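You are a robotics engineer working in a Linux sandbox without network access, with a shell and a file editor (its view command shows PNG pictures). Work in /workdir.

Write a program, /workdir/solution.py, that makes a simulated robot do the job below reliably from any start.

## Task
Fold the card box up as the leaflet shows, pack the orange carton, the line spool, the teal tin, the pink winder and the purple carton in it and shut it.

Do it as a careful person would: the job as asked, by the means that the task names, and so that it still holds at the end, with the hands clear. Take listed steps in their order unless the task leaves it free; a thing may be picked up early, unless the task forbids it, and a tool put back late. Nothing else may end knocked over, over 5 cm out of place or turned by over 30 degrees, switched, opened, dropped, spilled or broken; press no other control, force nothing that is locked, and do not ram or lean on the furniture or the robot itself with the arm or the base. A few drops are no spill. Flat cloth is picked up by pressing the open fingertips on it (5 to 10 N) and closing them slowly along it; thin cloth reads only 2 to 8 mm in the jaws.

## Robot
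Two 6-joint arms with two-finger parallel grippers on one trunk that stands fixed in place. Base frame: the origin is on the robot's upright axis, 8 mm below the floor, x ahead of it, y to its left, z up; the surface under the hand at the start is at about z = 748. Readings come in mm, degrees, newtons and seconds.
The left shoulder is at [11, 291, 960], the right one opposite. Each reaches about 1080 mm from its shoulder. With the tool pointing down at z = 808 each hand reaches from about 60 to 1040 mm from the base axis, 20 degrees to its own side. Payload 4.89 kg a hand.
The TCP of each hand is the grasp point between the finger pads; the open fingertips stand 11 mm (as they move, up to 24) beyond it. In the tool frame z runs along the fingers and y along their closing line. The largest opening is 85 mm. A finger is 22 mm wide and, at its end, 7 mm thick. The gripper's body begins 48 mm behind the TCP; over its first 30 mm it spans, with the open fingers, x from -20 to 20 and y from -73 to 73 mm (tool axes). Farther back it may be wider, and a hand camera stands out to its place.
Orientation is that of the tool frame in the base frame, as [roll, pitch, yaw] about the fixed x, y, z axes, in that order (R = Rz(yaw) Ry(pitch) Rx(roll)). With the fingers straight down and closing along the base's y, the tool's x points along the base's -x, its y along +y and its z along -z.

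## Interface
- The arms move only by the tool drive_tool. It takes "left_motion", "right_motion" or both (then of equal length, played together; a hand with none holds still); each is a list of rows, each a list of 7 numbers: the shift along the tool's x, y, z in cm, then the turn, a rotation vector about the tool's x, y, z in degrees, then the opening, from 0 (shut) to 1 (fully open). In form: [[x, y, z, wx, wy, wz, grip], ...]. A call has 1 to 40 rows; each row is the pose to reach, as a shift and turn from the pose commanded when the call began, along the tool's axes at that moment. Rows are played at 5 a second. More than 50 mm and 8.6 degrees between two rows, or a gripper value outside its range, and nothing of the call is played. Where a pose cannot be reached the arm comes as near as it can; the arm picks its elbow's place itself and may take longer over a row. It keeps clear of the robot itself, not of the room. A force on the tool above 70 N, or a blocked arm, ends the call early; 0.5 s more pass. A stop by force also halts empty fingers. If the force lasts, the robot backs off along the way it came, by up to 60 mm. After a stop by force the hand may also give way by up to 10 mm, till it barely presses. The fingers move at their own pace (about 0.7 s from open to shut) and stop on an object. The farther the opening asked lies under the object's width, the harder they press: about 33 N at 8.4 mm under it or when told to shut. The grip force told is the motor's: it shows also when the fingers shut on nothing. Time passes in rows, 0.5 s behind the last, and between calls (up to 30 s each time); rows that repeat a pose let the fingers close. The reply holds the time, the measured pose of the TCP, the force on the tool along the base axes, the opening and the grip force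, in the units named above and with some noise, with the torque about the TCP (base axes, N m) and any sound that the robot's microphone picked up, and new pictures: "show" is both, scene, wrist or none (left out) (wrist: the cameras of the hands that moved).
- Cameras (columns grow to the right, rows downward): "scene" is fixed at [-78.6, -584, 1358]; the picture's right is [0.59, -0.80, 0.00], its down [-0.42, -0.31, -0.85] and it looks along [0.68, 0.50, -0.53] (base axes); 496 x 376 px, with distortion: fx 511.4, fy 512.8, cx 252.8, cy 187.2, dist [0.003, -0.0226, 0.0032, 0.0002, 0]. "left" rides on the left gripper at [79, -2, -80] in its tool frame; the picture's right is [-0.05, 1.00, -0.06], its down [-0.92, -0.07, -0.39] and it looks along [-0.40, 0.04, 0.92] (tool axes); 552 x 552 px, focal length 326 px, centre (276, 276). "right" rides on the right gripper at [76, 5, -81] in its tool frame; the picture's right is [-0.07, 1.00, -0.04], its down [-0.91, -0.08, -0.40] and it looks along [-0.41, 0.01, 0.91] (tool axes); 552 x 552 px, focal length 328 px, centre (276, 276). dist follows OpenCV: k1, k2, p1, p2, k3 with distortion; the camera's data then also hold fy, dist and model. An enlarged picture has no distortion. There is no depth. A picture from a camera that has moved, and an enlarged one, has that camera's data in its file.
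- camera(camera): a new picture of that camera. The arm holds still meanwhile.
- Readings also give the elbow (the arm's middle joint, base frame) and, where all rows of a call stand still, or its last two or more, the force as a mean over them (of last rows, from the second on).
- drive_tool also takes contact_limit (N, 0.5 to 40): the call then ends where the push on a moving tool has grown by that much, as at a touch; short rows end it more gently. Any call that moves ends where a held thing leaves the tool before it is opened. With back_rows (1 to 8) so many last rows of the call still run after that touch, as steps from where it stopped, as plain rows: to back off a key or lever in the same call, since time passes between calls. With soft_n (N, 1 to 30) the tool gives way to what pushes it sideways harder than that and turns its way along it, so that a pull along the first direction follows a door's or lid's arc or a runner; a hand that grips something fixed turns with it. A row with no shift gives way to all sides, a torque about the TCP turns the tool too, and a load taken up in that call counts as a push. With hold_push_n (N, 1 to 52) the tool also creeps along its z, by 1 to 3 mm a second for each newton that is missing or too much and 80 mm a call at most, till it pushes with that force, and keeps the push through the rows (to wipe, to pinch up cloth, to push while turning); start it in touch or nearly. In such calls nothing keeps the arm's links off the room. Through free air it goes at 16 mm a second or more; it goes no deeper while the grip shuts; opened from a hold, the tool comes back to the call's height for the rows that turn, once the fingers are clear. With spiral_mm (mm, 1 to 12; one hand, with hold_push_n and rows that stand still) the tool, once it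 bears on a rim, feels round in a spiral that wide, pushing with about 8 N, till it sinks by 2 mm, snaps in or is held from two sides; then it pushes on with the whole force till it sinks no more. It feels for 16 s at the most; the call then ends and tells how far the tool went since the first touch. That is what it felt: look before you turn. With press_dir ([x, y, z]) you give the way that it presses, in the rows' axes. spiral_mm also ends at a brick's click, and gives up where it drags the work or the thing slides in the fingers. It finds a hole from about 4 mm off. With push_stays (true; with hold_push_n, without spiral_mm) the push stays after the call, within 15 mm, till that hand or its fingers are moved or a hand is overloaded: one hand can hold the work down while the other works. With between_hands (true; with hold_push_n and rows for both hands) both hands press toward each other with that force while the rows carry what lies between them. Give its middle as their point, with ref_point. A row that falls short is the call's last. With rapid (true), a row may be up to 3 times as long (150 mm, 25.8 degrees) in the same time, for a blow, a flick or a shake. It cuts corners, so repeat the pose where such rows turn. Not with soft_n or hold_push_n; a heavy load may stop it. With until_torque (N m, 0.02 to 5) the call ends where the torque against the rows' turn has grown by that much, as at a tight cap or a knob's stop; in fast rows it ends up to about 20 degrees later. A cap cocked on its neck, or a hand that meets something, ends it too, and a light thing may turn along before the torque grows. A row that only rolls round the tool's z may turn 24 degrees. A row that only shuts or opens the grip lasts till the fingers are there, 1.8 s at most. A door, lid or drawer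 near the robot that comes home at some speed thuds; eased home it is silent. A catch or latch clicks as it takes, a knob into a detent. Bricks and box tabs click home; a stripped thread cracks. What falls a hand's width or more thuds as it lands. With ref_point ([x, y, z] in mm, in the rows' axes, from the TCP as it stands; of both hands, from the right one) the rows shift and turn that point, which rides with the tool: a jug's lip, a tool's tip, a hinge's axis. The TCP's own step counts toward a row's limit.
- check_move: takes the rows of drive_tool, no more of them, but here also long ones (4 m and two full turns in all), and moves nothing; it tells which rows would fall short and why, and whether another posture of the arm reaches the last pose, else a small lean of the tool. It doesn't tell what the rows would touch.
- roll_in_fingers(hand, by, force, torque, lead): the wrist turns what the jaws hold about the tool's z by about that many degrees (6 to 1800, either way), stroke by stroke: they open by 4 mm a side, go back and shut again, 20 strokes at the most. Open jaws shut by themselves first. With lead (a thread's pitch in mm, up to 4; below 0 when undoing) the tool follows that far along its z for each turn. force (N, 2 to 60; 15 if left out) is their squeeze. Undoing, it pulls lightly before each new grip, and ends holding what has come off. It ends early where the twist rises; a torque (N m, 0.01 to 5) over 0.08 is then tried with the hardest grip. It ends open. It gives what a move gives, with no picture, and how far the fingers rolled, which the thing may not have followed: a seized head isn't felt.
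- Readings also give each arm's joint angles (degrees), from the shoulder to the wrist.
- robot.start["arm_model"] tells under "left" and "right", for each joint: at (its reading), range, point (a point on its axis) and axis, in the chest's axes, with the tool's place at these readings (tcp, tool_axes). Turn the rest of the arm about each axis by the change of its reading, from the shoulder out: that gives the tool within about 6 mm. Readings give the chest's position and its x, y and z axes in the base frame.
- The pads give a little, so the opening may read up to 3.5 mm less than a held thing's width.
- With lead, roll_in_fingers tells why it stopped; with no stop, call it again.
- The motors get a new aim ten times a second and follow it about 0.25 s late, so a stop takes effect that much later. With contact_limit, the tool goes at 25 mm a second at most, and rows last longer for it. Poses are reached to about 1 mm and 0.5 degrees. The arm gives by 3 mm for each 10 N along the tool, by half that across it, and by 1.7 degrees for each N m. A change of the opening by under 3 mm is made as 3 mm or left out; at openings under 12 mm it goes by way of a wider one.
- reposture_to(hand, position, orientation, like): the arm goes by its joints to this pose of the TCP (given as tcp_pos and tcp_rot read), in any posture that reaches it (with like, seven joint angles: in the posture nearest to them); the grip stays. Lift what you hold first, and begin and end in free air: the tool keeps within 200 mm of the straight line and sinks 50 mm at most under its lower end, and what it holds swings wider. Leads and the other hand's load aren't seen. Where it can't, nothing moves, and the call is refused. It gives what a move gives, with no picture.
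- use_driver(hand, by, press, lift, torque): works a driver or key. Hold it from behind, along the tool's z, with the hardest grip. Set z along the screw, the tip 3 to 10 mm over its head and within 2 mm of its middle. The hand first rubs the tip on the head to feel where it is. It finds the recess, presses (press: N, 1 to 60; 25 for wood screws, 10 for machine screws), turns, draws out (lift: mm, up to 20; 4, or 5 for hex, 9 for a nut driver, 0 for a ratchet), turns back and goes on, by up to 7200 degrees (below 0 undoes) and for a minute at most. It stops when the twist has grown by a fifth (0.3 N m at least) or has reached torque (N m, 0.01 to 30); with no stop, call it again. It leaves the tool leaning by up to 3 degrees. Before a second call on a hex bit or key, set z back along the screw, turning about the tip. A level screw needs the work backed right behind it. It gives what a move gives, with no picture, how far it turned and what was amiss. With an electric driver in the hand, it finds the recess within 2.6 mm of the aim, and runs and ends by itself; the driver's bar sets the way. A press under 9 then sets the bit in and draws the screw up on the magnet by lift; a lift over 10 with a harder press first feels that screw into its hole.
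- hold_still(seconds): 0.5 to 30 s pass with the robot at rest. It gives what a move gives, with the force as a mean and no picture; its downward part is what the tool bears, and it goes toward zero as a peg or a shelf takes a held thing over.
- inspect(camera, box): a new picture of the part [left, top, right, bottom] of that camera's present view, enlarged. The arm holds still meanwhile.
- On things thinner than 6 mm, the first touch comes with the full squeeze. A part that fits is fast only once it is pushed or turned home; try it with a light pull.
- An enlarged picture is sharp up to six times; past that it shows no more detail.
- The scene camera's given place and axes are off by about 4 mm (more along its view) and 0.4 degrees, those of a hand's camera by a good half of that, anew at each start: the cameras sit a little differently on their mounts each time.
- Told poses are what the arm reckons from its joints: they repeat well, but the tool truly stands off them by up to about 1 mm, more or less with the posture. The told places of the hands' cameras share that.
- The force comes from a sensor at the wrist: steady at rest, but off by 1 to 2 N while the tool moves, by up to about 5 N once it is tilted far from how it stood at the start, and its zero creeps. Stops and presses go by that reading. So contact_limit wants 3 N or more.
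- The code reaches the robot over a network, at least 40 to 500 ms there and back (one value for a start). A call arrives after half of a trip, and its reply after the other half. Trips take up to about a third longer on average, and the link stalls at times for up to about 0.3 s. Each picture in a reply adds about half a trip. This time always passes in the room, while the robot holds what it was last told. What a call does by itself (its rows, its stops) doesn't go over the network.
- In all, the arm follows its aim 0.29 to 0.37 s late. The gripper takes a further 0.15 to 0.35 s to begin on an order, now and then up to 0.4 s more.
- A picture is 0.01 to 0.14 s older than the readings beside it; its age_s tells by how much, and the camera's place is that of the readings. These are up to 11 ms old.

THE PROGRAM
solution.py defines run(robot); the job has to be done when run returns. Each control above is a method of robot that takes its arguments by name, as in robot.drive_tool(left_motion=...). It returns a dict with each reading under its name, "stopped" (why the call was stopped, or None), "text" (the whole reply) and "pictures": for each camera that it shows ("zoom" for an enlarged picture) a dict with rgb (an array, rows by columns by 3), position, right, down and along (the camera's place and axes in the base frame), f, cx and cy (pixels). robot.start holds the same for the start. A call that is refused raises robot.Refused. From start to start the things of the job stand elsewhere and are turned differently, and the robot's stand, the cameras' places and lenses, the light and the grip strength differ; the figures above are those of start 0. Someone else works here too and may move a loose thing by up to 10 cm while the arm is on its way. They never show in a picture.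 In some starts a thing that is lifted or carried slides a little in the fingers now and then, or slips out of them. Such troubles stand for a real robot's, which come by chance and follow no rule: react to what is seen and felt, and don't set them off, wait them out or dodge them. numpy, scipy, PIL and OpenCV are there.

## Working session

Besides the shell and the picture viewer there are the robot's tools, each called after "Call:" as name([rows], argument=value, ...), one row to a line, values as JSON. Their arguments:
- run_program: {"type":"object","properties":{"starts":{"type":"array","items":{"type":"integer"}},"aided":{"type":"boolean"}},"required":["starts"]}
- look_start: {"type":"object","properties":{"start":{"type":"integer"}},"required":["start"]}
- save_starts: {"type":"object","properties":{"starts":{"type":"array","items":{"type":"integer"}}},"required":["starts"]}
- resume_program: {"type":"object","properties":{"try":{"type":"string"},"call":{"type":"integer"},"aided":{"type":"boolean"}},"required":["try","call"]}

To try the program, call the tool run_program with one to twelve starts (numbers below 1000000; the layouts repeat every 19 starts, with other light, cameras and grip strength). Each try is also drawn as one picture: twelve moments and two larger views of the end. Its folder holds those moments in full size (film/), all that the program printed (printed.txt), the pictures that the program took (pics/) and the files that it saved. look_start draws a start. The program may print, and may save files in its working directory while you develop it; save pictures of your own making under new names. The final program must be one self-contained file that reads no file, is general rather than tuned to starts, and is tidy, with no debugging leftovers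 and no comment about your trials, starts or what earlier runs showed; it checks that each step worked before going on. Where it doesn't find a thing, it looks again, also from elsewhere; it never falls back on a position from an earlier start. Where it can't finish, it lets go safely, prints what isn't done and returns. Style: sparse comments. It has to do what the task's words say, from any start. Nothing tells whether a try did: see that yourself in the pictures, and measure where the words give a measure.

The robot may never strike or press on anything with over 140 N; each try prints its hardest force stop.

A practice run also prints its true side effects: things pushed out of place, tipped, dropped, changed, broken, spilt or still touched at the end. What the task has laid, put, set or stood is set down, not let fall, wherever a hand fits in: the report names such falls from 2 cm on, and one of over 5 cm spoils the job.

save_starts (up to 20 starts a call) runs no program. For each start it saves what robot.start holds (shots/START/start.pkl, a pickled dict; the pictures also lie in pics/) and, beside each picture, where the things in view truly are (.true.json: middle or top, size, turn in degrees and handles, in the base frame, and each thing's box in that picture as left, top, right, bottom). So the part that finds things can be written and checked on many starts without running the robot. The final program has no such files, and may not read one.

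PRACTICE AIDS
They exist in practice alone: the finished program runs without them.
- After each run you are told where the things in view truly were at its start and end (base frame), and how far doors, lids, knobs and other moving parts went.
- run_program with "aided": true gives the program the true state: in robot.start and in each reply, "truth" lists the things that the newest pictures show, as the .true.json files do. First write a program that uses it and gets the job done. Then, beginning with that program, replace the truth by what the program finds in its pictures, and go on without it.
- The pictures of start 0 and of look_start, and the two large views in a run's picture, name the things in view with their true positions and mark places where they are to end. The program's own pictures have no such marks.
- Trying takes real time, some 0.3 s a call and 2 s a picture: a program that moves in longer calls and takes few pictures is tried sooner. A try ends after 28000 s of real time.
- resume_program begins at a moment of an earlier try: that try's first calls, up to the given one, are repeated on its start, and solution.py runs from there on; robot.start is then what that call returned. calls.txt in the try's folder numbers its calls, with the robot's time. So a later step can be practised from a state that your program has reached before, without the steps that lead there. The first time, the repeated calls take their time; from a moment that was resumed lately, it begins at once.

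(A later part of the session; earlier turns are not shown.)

```bash
cd /workdir && sed -n 520,1040p solution.py
```

```text
def greenness(view):
    return np.float32(np.log(cv2.blur(view.rgb, (5, 5)) + 4.0) @ [-0.5, 1, -0.5])


def outlines(view, name, z, solidity=0.0):
    """The outlines of the patches that have a thing's colour, by several standards of strictness."""
    hue, saturation, value = cv2.split(cv2.cvtColor(np.float32(view.rgb), cv2.COLOR_RGB2HSV))
    if name in (SPOOL, LINE):
        green = greenness(view)
        green -= np.percentile(green, 75)
        flange, line = (green < -0.055) & (cv2.blur(saturation, (3, 3)) < 0.4), (green > 0.08) & (saturation < 0.55)
        value /= np.median(value[green > np.percentile(green, 60)])
        if name == SPOOL:
            masks = [line | flange & (value < most) for most in (0.55, 0.65, 0.75, 0.9, 1.2, 9)]
        else:
            masks = [(green > least) & (saturation < 0.55) & (value > 0.8) for least in (0.02, 0.045, 0.08)]
        masks = [cv2.morphologyEx(np.uint8(mask), cv2.MORPH_OPEN, np.ones((5, 5), np.uint8)) for mask in masks]
    else:
        masks = [np.uint8(has_hue(name, hue) & (saturation > least + 0.07 * (name == TIN)) & (saturation * value > 18))
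                 for least in (0.22, 0.35, 0.5)]
    bridge = int(7 * view.f / max(view.eye[2] - z, 100)) * 2 + 1 if name == WINDER else 5 if name in HUES else 9
    for mask in masks:
        yield from blobs(cv2.morphologyEx(mask, cv2.MORPH_CLOSE, np.ones((bridge, bridge), np.uint8)), solidity)


def by_colour(view, z):
    """Things told by their coloured outline."""
    for name in (ORANGE, WINDER, PURPLE):
        length, width, height = SIZES[name]
        for hull in outlines(view, name, z):
            top, bottom = view.ground(hull, z + height), view.ground(hull, z)
            area, foot = cv2.intersectConvexConvex(np.float32(top[:, :2]), np.float32(bottom[:, :2]))
            if area > 0.5 * length * width and view.sees(top).all():
                centre, a, b, yaw = rectangle(foot[:, 0])
                doubt = norm([(a / length - 1) / 0.25, (b - width * a / length) / 7, (1 - area / (a * b)) / 0.3])
                yield Thing(name, vec(*centre, z), yaw, a / length, doubt)


def by_label(view, z):
    """Things told by their white label and the colour of the rim around it."""
    rgb = np.float32(view.rgb)
    turn = np.arange(0, 360, 10)
    circle = np.c_[cos(turn), sin(turn), 0 * turn]
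    square = circle / abs(circle).max(1, keepdims=True)
    for level in range(60, 255, 8):
        for hull, (name, (length, width)) in product(blobs(view.grey > level), LABELS.items()):
            edge = view.ground(hull, z + SIZES[name][2])
            centre, a, b, yaw = rectangle(edge)
            scale = (a + b) / (length + width)
            fill = cv2.contourArea(np.float32(edge[:, :2])) / (a * b) / (np.pi / 4 if length == width else 1)
            doubt = norm([(scale - 1) / 0.25, (b - width * scale) / 4, (fill - 1) / 0.17])
            if doubt > 1 or not view.sees(edge).all():
                continue
            sizes = np.array([vec(a, b, 0) / 4, vec(a, b, 0) / 2 - 2.2, vec(a, b, 0) / 2 + 2.2])
            rings = Frame([*centre, edge[0, 2]], yaw).point(sizes[:, None] * (circle if length == width else square))
            core, inside, around = view.sample(rgb, rings)
            label, rim = np.percentile(inside, 70, axis=0) + 1, np.median(around, axis=0) + 1
            contrast = label.min() - rim.min()
            hue, saturation, value = cv2.cvtColor(np.float32([[rim / label]]), cv2.COLOR_RGB2HSV)[0, 0]
            fits = saturation < 0.23 and value < 0.75 if name == SPOOL else saturation > 0.13 and has_hue(name, hue)
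            even = label.min() > 0.88 * np.percentile(core.min(1), 70) and (around.min(1) < level).mean() > 0.9
            if fits and even and contrast > 0.15 * label.min():
                yield Thing(name, vec(*centre, z), yaw, scale, np.hypot(doubt, (level - rim.min()) / contrast * 2 - 1))


def find_things(views, z):
    sightings = [(thing.doubt + norm(thing.foot - view.eye) / 300, thing)
                 for view in views for thing in (*by_colour(view, z), *by_label(view, z)) if thing.doubt < 1]
    found = {}
    for _, thing in sorted(sightings, key=lambda sighting: sighting[0]):
        if thing.name not in found and all(other.gap(thing.foot) > 0 for other in found.values()):
            found[thing.name] = thing
    return found


def lying_flat(views, name, z):
    """The thing, if views from several sides agree that it lies flat at this height."""
    sightings = [thing for view in views for thing in find_things([view], z).values() if thing.name == name]
    feet = [thing.foot for thing in sightings]
    if len(feet) > 1 and norm(np.ptp(feet, axis=0)) < 3.5:
        return sightings[0].at(np.mean(feet, axis=0), sightings[0].yaw)


def patches(view, name, z):
    """The places and outlines of the patches that could be a thing in some posture."""
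    _, width, height = size = SHAPES[name]
    for hull in outlines(view, name, z, 0.6 if name == LINE else 0.8):
        edge = view.ground(hull, z + 20)
        centre, a, b, _ = rectangle(edge)
        fits = 0.8 * width < a < 1.35 * norm(size) and 0.6 * height < b < 1.4 * np.hypot(width, height)
        if fits and view.sees(edge).all():
            yield vec(*centre, z + 20), hull


def fit_solid(views, name, near, scale):
    """A thing's posture from its outline in several views; None if they do not show it near this point."""
    z, rays = near[2] - 20, np.array([(cos(a), sin(a)) for a in range(0, 360, 10)]).T
    extents = [[(hull @ rays).max(0) for place, hull in patches(view, name, z) if norm(place - near) < 45]
               for view in views]
    seen = [(view, np.median(extent, axis=0)) for view, extent in zip(views, extents) if extent]
    if len(seen) < 2:
        return None
    points = solid(name, scale)

    def shown(view, middle, axes):
        toward = (view.eye - middle) @ axes * (1, 1, 0)
        behind = np.minimum(points @ toward, 0) / (toward @ toward + 1) * (name == LINE)
        return (view.project((points - np.outer(behind, toward)) @ axes.T + middle) @ rays).max(0)

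    def residuals(x):
        axes = rot(x[3:], 1)
        sunk = max(z - x[2] + (points @ axes[2]).max(), 0)
        return np.concatenate([[20 * sunk], *(shown(view, x[:3], axes) - extent for view, extent in seen)])

    starts = Rot.from_euler("xyz", list(product((-60, 0, 60), (-50, 0, 50), (0, 60, 120))), degrees=True)
    fit = min((least_squares(residuals, np.r_[near, turn], loss="soft_l1", max_nfev=30)
               for turn in starts.as_rotvec(degrees=True)), key=lambda fit: fit.cost)
    doubt = np.mean(abs(fit.fun)) / 3
    return Askew(SPOOL if name == LINE else name, fit.x[:3], rot(fit.x[3:], 1), scale, doubt) if doubt < 1 else None


def table_map(views, box, things):
    """Points around the flat blank, and how far each lies from anything but bare table, the blank and the things."""
    points = grid(box.point(BLANK_MIDDLE), 520, 520, 5)
    around = abs(norm(points - box.point(BLANK_MIDDLE), axis=2) - 200) < 30
    votes, blank = 0, False
    for view in views:
        seen = view.sees(points)
        card = view.sample(silhouette(view, box, {}), points) * seen > 0
        if card.any() and (seen & around).any():
            green = view.sample(greenness(view), points)
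            green -= np.median(green[card])
            usual = np.median(green[seen & around])
            votes = votes + seen * np.where((green > max(0.035, usual / 2)) & (green < usual + 0.12), 1, -1)
            blank = blank | card
    free = (votes > 0) | (cv2.dilate(np.uint8(blank), np.ones((7, 7), np.uint8)) > 0)
    for thing in things:
        free |= thing.gap(points) < 22
    free = cv2.medianBlur(np.uint8(free), 5)
    _, islands, stats, _ = cv2.connectedComponentsWithStats(1 - free)
    free[stats[islands, cv2.CC_STAT_AREA] < 60] = 1
    return points, 5 * cv2.distanceTransform(np.pad(free, 1), cv2.DIST_L2, 5)[1:-1, 1:-1]


class Bench(Arms):
    """Keeps track of the box and the things on the table, and moves them about."""

    def __init__(self, robot):
        super().__init__(robot)
        self.box, self.folds, self.things = None, {}, {}
        self.centre = vec(620, np.mean([self.pose(h)[0][1] for h in HANDS]), self.table)
        self.middle, self.sweep = BLANK_MIDDLE, 228
        self.spots = self.room = None
        self.sight = None, None
        self.lost, self.scales, self.placed, self.held = {}, {}, set(), None
        self.postures, self.slides, self.tipped, self.focus = [], [0], False, 30
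        self.tries = 0

    def rest(self, *hands, aside=280, height=170):
        goals = {h: tip(self.centre + vec(-40, aside * SIGN[h], height), tool(110 * SIGN[h])) for h in hands}
        goals = {h: drawn_in(h, goal) for h, goal in goals.items() if norm(goal[0] - self.cmd[h][0]) > 20}
        if goals:
            self.travel(goals)

    def overview(self, ahead, aside, height, camera):
        """Look with both hands, one on either side of the working place."""
        views = self.look({h: tip(self.centre + vec(ahead, aside * s, height), tool(camera * s), 85)
                           for h, s in SIGN.items()})
        self.note(views)
        return views

    def look_down(self, h, point, height, shifts=((0, 0),)):
        """Look with one hand from straight above a point, or shifted from there along the tool's axes."""
        self.rest(OTHER[h])
        # Far to the side the wrist keeps inboard of the camera, as furniture stands beside the table.
        cameras = (130, 90) if SIGN[h] * (point - self.centre)[1] > 180 else (130, 170, 210, 250, 90)
        axes = [tool(camera * SIGN[h], -15) for camera in np.roll(cameras, -self.tries)]
        poses = [(point + height * Z - R @ vec(78, 0, -80), R, 85) for R in axes]
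        p, R, _ = min(poses, key=lambda pose: max(stretch(h, pose), 790))
        return [self.look({h: self.over_table(p + R[:, :2] @ shift * (1, 1, 0), R)})[0] for shift in shifts]

    def over_table(self, p, R):
        """The nearest pose that is clear of the leaflet. That leans back, so up here the free space is wider."""
        free = self.centre + 1.4 * (self.spots[self.room > 30] - self.centre)
        for finger in 65 * R[:, 1], -65 * R[:, 1]:
            ways = (free - p - finger) * (1, 1, 0)
            way = ways[norm(ways, axis=1).argmin()]
            p = p + way * (norm(way) > 5)
        return p, R, 85

    def inside(self, thing):
        return "inner" in self.folds and all(abs(self.box.local(thing.foot)[:2]) < (90, 57))

    def note(self, views):
        """Remember where these views show things, on the table or on the box's floor."""
        seen = {name: thing for name, thing in find_things(views, self.table).items() if not self.inside(thing)}
        if "back" in self.folds:
            seen.update({name: thing for name, thing in find_things(views, self.table + CARD).items()
                         if self.inside(thing)})
        self.things.update(seen)
        for name, thing in seen.items():
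            self.scales.setdefault(name, thing.scale)

    def find_blank(self):
        """Find the blank, feel the table's height, and learn from the blank how the cameras sit."""
        self.centre[1] += (0, 120, -240, 120)[self.tries % 4]
        for _ in range(3):
            views = self.overview(0, 170, 390, 90)
            self.box, _ = refine(views, search(views, self.centre, [{}]), {})
            before, self.centre = self.centre, self.box.point(BLANK_MIDDLE)
            if norm(self.centre - before) < 120:
                break
        pairs = [views] + [self.overview(*how) for how in ((0, 310, 390, 90), (40, 120, 250, 40), (-60, 120, 250, 180))]
        expect(max(likeness([v], *refine([v], self.box, {})) for v in pairs[-1]) > 0.25, "the blank is not to be seen")
        heights = {h: self.feel_floor(h) + self.offset[h][2] for h in HANDS}
        self.headroom = 90
        self.table = self.centre[2] = self.box.o[2] = np.mean(list(heights.values()))
        for h, views in zip(HANDS, zip(*pairs)):
            self.offset[h][2] = heights[h] - self.table
            self.box, _ = refine(views, self.box, {}, calibrate=True)
            expect(likeness(views, self.box, {}) > 0.75, "the views of the blank disagree")
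            self.mount[h] = views[0].mount
        self.sync(HANDS)
        views = sum(pairs, [])
        self.note(views)
        self.spots, self.room = table_map(views, self.box, self.things.values())
        near, far = np.sort([norm((self.spots - BASES[h])[..., :2], axis=2) for h in HANDS], axis=0)
        merit = (np.minimum(self.room, 215) - 0.1 * norm(self.spots - self.centre, axis=2)
                 - 0.3 * np.maximum(far - 820, 0) - 0.3 * np.maximum(540 - near, 0))
        self.centre = self.spots.reshape(-1, 3)[merit.argmax()].copy()

    def feel_floor(self, h):
        R = tool(120 * SIGN[h])
        self.rest(OTHER[h])
        self.travel({h: tip(self.box.point([0, 10, 40]), R)})
        expect(self.move(h, tip(self.box.point([0, 10, -35]), R), step=2, contact_limit=5), "no table was felt")
        return self.fingertip(h)[2] - CARD

    def fit_box(self, view, frame):
        """Take over the box's place, and the posture of its back wall and lid, if a view bears them out."""
        if self.postures:
            fits = [refine([view], Frame(frame.point(slide * Y), frame.yaw), {**self.folds, **posture}, free=posture)
                    for posture, slide in product(self.postures, self.slides)]
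            frame, folds = max(fits, key=lambda fit: likeness([view], *fit))
            found = likeness([view], frame, folds) > 0.4
        else:
            flat = [name for name, (R, _) in placements(frame, self.folds).items() if R[2, 2] > 0.99]
            frame, folds = refine([view], frame, self.folds, flat)
            found = likeness([view], frame, folds, LID) > 0.6
        if found:
            self.box, self.folds = frame, folds
        return found

    def locate(self, h):
        """Look at the box where it should be, and look for it if it is not there."""
        if self.sight[0] is self.last:
            return self.sight[1]
        if self.tipped:
            self.lay_down(h)
        frame = self.box
        for _ in range(2):
            view, = self.look_down(h, frame.point([0, self.focus, 0]), 310)
            if self.fit_box(view, frame):
                self.note([view])
                self.sight = self.last, view
                return view
            shapes = [{**self.folds, **posture} for posture in self.postures or [{}]]
            frame = search([view, *self.overview(0, 170, 390, 90)], self.box.point(BLANK_MIDDLE), shapes)
        raise Missed("the box is not to be seen")

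    def lay_down(self, h):
        """Rock the box from its lid back onto its floor."""
        R = tool(180)
        self.rest(OTHER[h])
        self.travel({h: self.box.tip([-20, 36, 60], R)})
        self.move(h, self.box.tip([-20, 34, CARD], R), step=5, contact_limit=5)
        self.tipped = False

    def pinch(self, h, point, R):
        """Take a wall of the box by its faces, coming along the fingers."""
        self.travel({h: self.box.tip(point - 45 * R[:, 2], R, 30)})
        self.lower(h, self.box.tip(point, R, 30))
        self.move(h, self.box.tip(point, R), wait=4)
        expect(0.8 < self.width(h) < 6, "the wall is not in the fingers")

    def let_go(self, h):
        p, R, _ = self.cmd[h]
        self.move(h, (p, R, 30), wait=3)
        self.move(h, (p - 45 * R[:, 2], R, 30), step=20)

    def turn_box(self, h, yaw):
        """Slide the box by a side wall to the working place, turned to this bearing; give a view of it there."""
        for _ in range(6):
            view = self.locate(h)
            if self.clear_space():
                continue
            start, turn = self.box.point(self.middle), wrap(yaw - self.box.yaw)
            if abs(turn) < 10 and norm(start - self.centre) < 25:
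                return view
            frames = [Frame(start + (self.centre - start) * t - rz(self.box.yaw + turn * t) @ self.middle,
                            self.box.yaw + turn * t) for t in np.linspace(0, 1, int(abs(turn) / 7) + 2)]
            ways = []
            for h, s, camera in product(HANDS, (1, -1), (90, -90)):
                grip = vec(91.5 * s, 15, 27), tool(camera)
                poses = [frame.tip(grip[0] + 1.5 * Z, grip[1]) for frame in frames]
                count = ([reaches(h, pose) for pose in poses] + [False]).index(False)
                if self.folds.get(("side", s)) and count > 1:
                    ways.append((count - max(stretch(h, p) for p in poses[:count]) / 1000, h, grip, poses[:count]))
            expect(ways, "no hand reaches the box's wall")
            _, h, grip, poses = max(ways, key=lambda way: way[0])
            self.rest(OTHER[h])
            self.pinch(h, *grip)
            self.move(h, *poses, step=15)
            self.things = {name: thing for name, thing in self.things.items() if not self.inside(thing)}
            self.box = frames[len(poses) - 1]
            self.let_go(h)
        raise Missed("the box does not come into place")

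    def lane(self, points):
        """The nearest points on the way from the box's middle to the working place."""
        start = self.box.point(self.middle)
        way = self.centre - start
        return start + np.clip((points - start) @ way / (way @ way + 1), 0, 1)[..., None] * way

    def clear_space(self):
        """Set aside the things that lie where the box has to turn; tell whether there were any."""
        names = [name for name, thing in self.things.items()
                 if not self.inside(thing) and thing.gap(self.lane(thing.foot)) < self.sweep]
        for name in names:
            self.attempt(self.set_aside, name)
        return bool(names)

    def set_aside(self, name):
        thing, grip = self.approach(name)
        spot = self.free_spot(thing, grip.hand, self.sweep + 8)
        self.grasp(thing, grip)
        self.carry(grip, *self.detour(thing.foot, spot), spot)
        if self.set_down(grip, thing.at(spot, thing.yaw)):
            del self.lost[name]

    def free_spot(self, thing, h, margin):
        """The nearest place on the bare table that leaves this margin around the box's middle."""
        span = norm((self.spots - BASES[h])[..., :2], axis=2)
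        lacks = [margin + thing.radius - norm(self.spots - self.lane(self.spots), axis=2),
                 max(thing.radius + 25, 65) - self.room, 380 - span, span - 840,
                 *(thing.radius + 32 - other.gap(self.spots) for other in self.others(thing))]
        cost = norm(self.spots - thing.foot, axis=2) + 30 * np.maximum(lacks, 0).sum(0)
        return self.spots.reshape(-1, 3)[cost.argmin()]

    def glances(self, h, place):
        """Views for a search: first from above where a thing was last, then from all around."""
        yield self.look_down(h, place, 310)
        for stand in (0, 170, 390, 90), (0, 330, 330, 90), (-90, 230, 300, 170), (40, 230, 300, 45), (0, 330, 330, 250):
            yield self.overview(*stand)

    def nearer_hand(self, point):
        return min(HANDS, key=lambda h: norm(point - BASES[h]))

    def seek(self, name):
        """Find a thing in whatever posture, and measure that from three sides."""
        last = vec(*self.lost.get(name, self.box.o)[:2], self.table)
        parts, tried = (LINE, SPOOL) if name == SPOOL else (name,), []
        for views in self.glances(self.nearer_hand(last), last):
            places = [thing.foot + 20 * Z for thing in find_things(views, self.table).values() if thing.name == name]
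            for part in parts:
                places += sorted((place for view in views for place, _ in patches(view, part, self.table)),
                                 key=lambda place: norm(place - last))
            for place in places:
                on_table = self.room[norm(self.spots - place, axis=2) < 35].any()
                if on_table and all(norm(place - other) > 30 for other in tried):
                    tried.append(place)
                    close = self.look_down(self.nearer_hand(place), place, 235, ((-25, 80), (70, 0), (-25, -80)))
                    thing = lying_flat(close, name, self.table + CARD / 2)
                    for part in parts:
                        thing = thing or fit_solid(close, part, place, self.scales.get(name, 1))
                    thing = thing or find_things(close, self.table).get(name)
                    if thing:
                        return thing
        raise Missed(f"the {name} is not to be seen")

    def recover(self, name):
        """Find a thing again; if it leans or stands on edge, lay it flat on the table."""
        for _ in range(4):
            found = self.seek(name)
            thing = self.things[name] = found.at(vec(*found.foot[:2], self.table), found.yaw)
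            thing.foot[2] += CARD * self.inside(thing)
            if isinstance(found, Askew):
                if abs(found.axes[2, 2]) < 0.7:
                    thing.width, thing.height = thing.height, thing.width
                if thing.height > 29 or found.middle[2] > thing.foot[2] + thing.height / 2 + 6.5:
                    self.lay_flat(found)
                    continue
            self.lost.pop(name, None)
            return thing
        raise Missed(f"the {name} does not lie flat")

    def where(self, name):
        return self.recover(name) if name in self.lost or name not in self.things else self.things[name]

    def lay_flat(self, thing):
        grip = self.hover(thing)
        h, R = grip.hand, grip.R
        spot = self.free_spot(thing, h, self.sweep + 8)
        face = thing.axes[:, 2] @ R
        lean = np.clip(wrap(np.degrees(np.arctan2(face[0], face[2])), 180), -38, 38) * (abs(face[1]) < 0.7)
        level = min((tool(camera * SIGN[h], lean) for camera in range(80, 250, 20)),
                    key=lambda R: abs(stretch(h, tip(spot, R)) - 450))
        depth = (thing.points @ R @ level[2]).max()
        self.grasp(thing, grip)
        self.carry(grip, *self.detour(thing.foot, spot), spot)
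        self.carry(grip._replace(R=level), spot)
        self.set_down(grip._replace(R=level, height=depth - 12), thing.at(spot, thing.yaw))

    def others(self, thing):
        return [other for other in self.things.values() if other.name != thing.name]

    def detour(self, start, end):
        """Points that lead a carried thing around the raised lid."""
        a, b = self.box.local([start, end])
        if not self.postures or max(a[1], b[1]) < 60:
            return []
        side = np.copysign(1, max(a[0], b[0], key=abs))
        return self.box.point([(side * max(side * p[0], 175), min(p[1], 260), 0) for p in (a, b)])

    def plan_grip(self, thing):
        """The grip that leaves the fingers most room; it leans only where no upright hand reaches."""
        best, levels = (-np.inf, None), thing.levels[-1:] if self.tries > 2 else thing.levels
        choices = product(HANDS, thing.holds(), (10, 7, 4), (0, 10, 20, 30), levels)
        for h, (camera, across, drawback), play, lean, level in choices:
            toward = np.cross(Z, BASES[h] - thing.foot)
            R, opening = rot(toward / norm(toward), lean) @ tool(camera), min(across + 2 * play, 85)
            height = max(level, 2 + abs(R[2, :2]) @ (11, opening / 2 + 7))
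            if reaches(h, tip(thing.foot + height * Z, R, opening)):
                room = self.room_at(thing.foot + height * Z + finger_spots(camera, opening), thing, self.inside(thing))
                strain = (abs(wrap(camera - 150 * SIGN[h])) + SIGN[h] * (self.centre - thing.foot)[1]) / 60
                merit = 3 * room + play / 2 - strain - lean - height - drawback
                best = max(best, (merit, Grip(h, R, across, opening, height, room)), key=lambda way: way[0])
        expect(best[1], f"no hand reaches the {thing.name}")
        return best[1]

    def room_at(self, points, thing, inside):
        """How clear sets of points are of the box's walls and the other things, up to what is enough."""
        x, y, z = np.moveaxis(self.box.local(points), -1, 0)
        if inside:
            walls = np.minimum.reduce([90 - abs(x), 52 + y, np.clip(46 - abs(x), 54 - y, 66 - y)])
        else:
            walls = np.maximum(abs(x) - 94, abs(y) - 61)
        gaps = [np.maximum(other.gap(points), z - 25) for other in self.others(thing)]
        return np.minimum(np.min([np.maximum(walls, z - 41), *gaps], axis=(0, -1)), 4)

    def hover(self, thing):
        grip = self.plan_grip(thing)
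        self.rest(OTHER[grip.hand])
        self.look({grip.hand: tip(thing.foot + (grip.height + 68) * Z, grip.R, 85)})
        return grip

    def approach(self, name):
        """Bring a hand over a thing and look at it from there; look around if it is gone."""
        for _ in range(5):
            if name in self.lost or name not in self.things:
                thing = self.recover(name)
                return thing, self.hover(thing)
            h = self.hover(self.things[name]).hand
            before = self.things.pop(name).foot
            self.note([self.view(h)])
            thing = self.things.get(name)
            if not thing:
                self.lost[name] = before
            elif norm(thing.foot - before) < 40:
                grip, self.scales[name] = self.plan_grip(thing), thing.scale
                return thing, grip if grip.hand == h else self.hover(thing)
        raise Missed(f"the {name} does not stay in one place")

    def grasp(self, thing, grip):
        """Close on a thing no harder than it takes, and lift it."""
        h, R, point = grip.hand, grip.R, thing.foot + grip.height * Z
        self.lost[thing.name] = thing.foot
        self.move(h, tip(point + 58 * Z, R, grip.opening), tip(point + 38 * Z, R, grip.opening), step=20)
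        self.lower(h, tip(point, R, grip.opening))
        for squeeze in np.arange(4.5 if thing.name in (ORANGE, PURPLE) else 3, 16, 3.1):
            self.move(h, tip(point, R, grip.across - squeeze), wait=3)
            if self.last[h + "_finger_force"] > 7.5:
                break
        self.held = thing.name, h
        self.carry(grip, thing.foot, show="wrist")
        if thing.name in (ORANGE, WINDER) and not isinstance(thing, Askew) and self.tries < 3:
            expect(abs(self.overhang(grip, np.inf)) < 15, f"the {thing.name} is not held by its middle")

    def overhang(self, grip, unseen):
        """How far the held thing's middle stands out of the fingers, toward the camera."""
        below = self.fingertip(grip.hand) - grip.height * Z
        thing = find_things([self.view(grip.hand)], below[2]).get(self.held[0])
        return (thing.foot - below) @ grip.R[:, 0] if thing and norm(thing.foot - below) < 25 else unseen

    def carry(self, grip, *spots, **options):
        h, z = grip.hand, self.table + CARRY_HEIGHT + grip.height
        self.move(h, *[tip([x, y, z], grip.R, self.cmd[h][2]) for x, y, _ in spots], step=25, wait=1, **options)
        expect(self.last[h + "_finger_force"] > 4, "nothing is in the fingers")
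        self.sync([h])

    def set_down(self, grip, thing):
        """Lower the held thing into place and let go; tell whether it came all the way down."""
        h, R, point = grip.hand, grip.R, thing.foot + grip.height * Z
        self.move(h, tip(point + 38 * Z, R, self.cmd[h][2]), step=12)
        self.move(h, tip(point - 3 * Z, R, self.cmd[h][2]), step=3, contact_limit=5)
        self.things[thing.name], self.lost[thing.name], self.held = thing, thing.foot, None
        landed = self.fingertip(h)
        self.move(h, tip(landed, R, self.width(h) + 6), wait=3)
        self.move(h, tip(point + 53 * Z, R, self.cmd[h][2]), step=12)
        return landed[2] < point[2] + 5

    def retreat(self):
        """Set down and let go of whatever is held or pressed, and raise the hands."""
        if self.held:
            self.lost[self.held[0]], self.held = self.fingertip(self.held[1]), None
        for h, _ in product(sorted(HANDS, key=lambda h: self.force(h)[2]), range(3)):
            if self.fingertip(h)[2] < self.table + 135:
                try:
                    self.sync([h])
```

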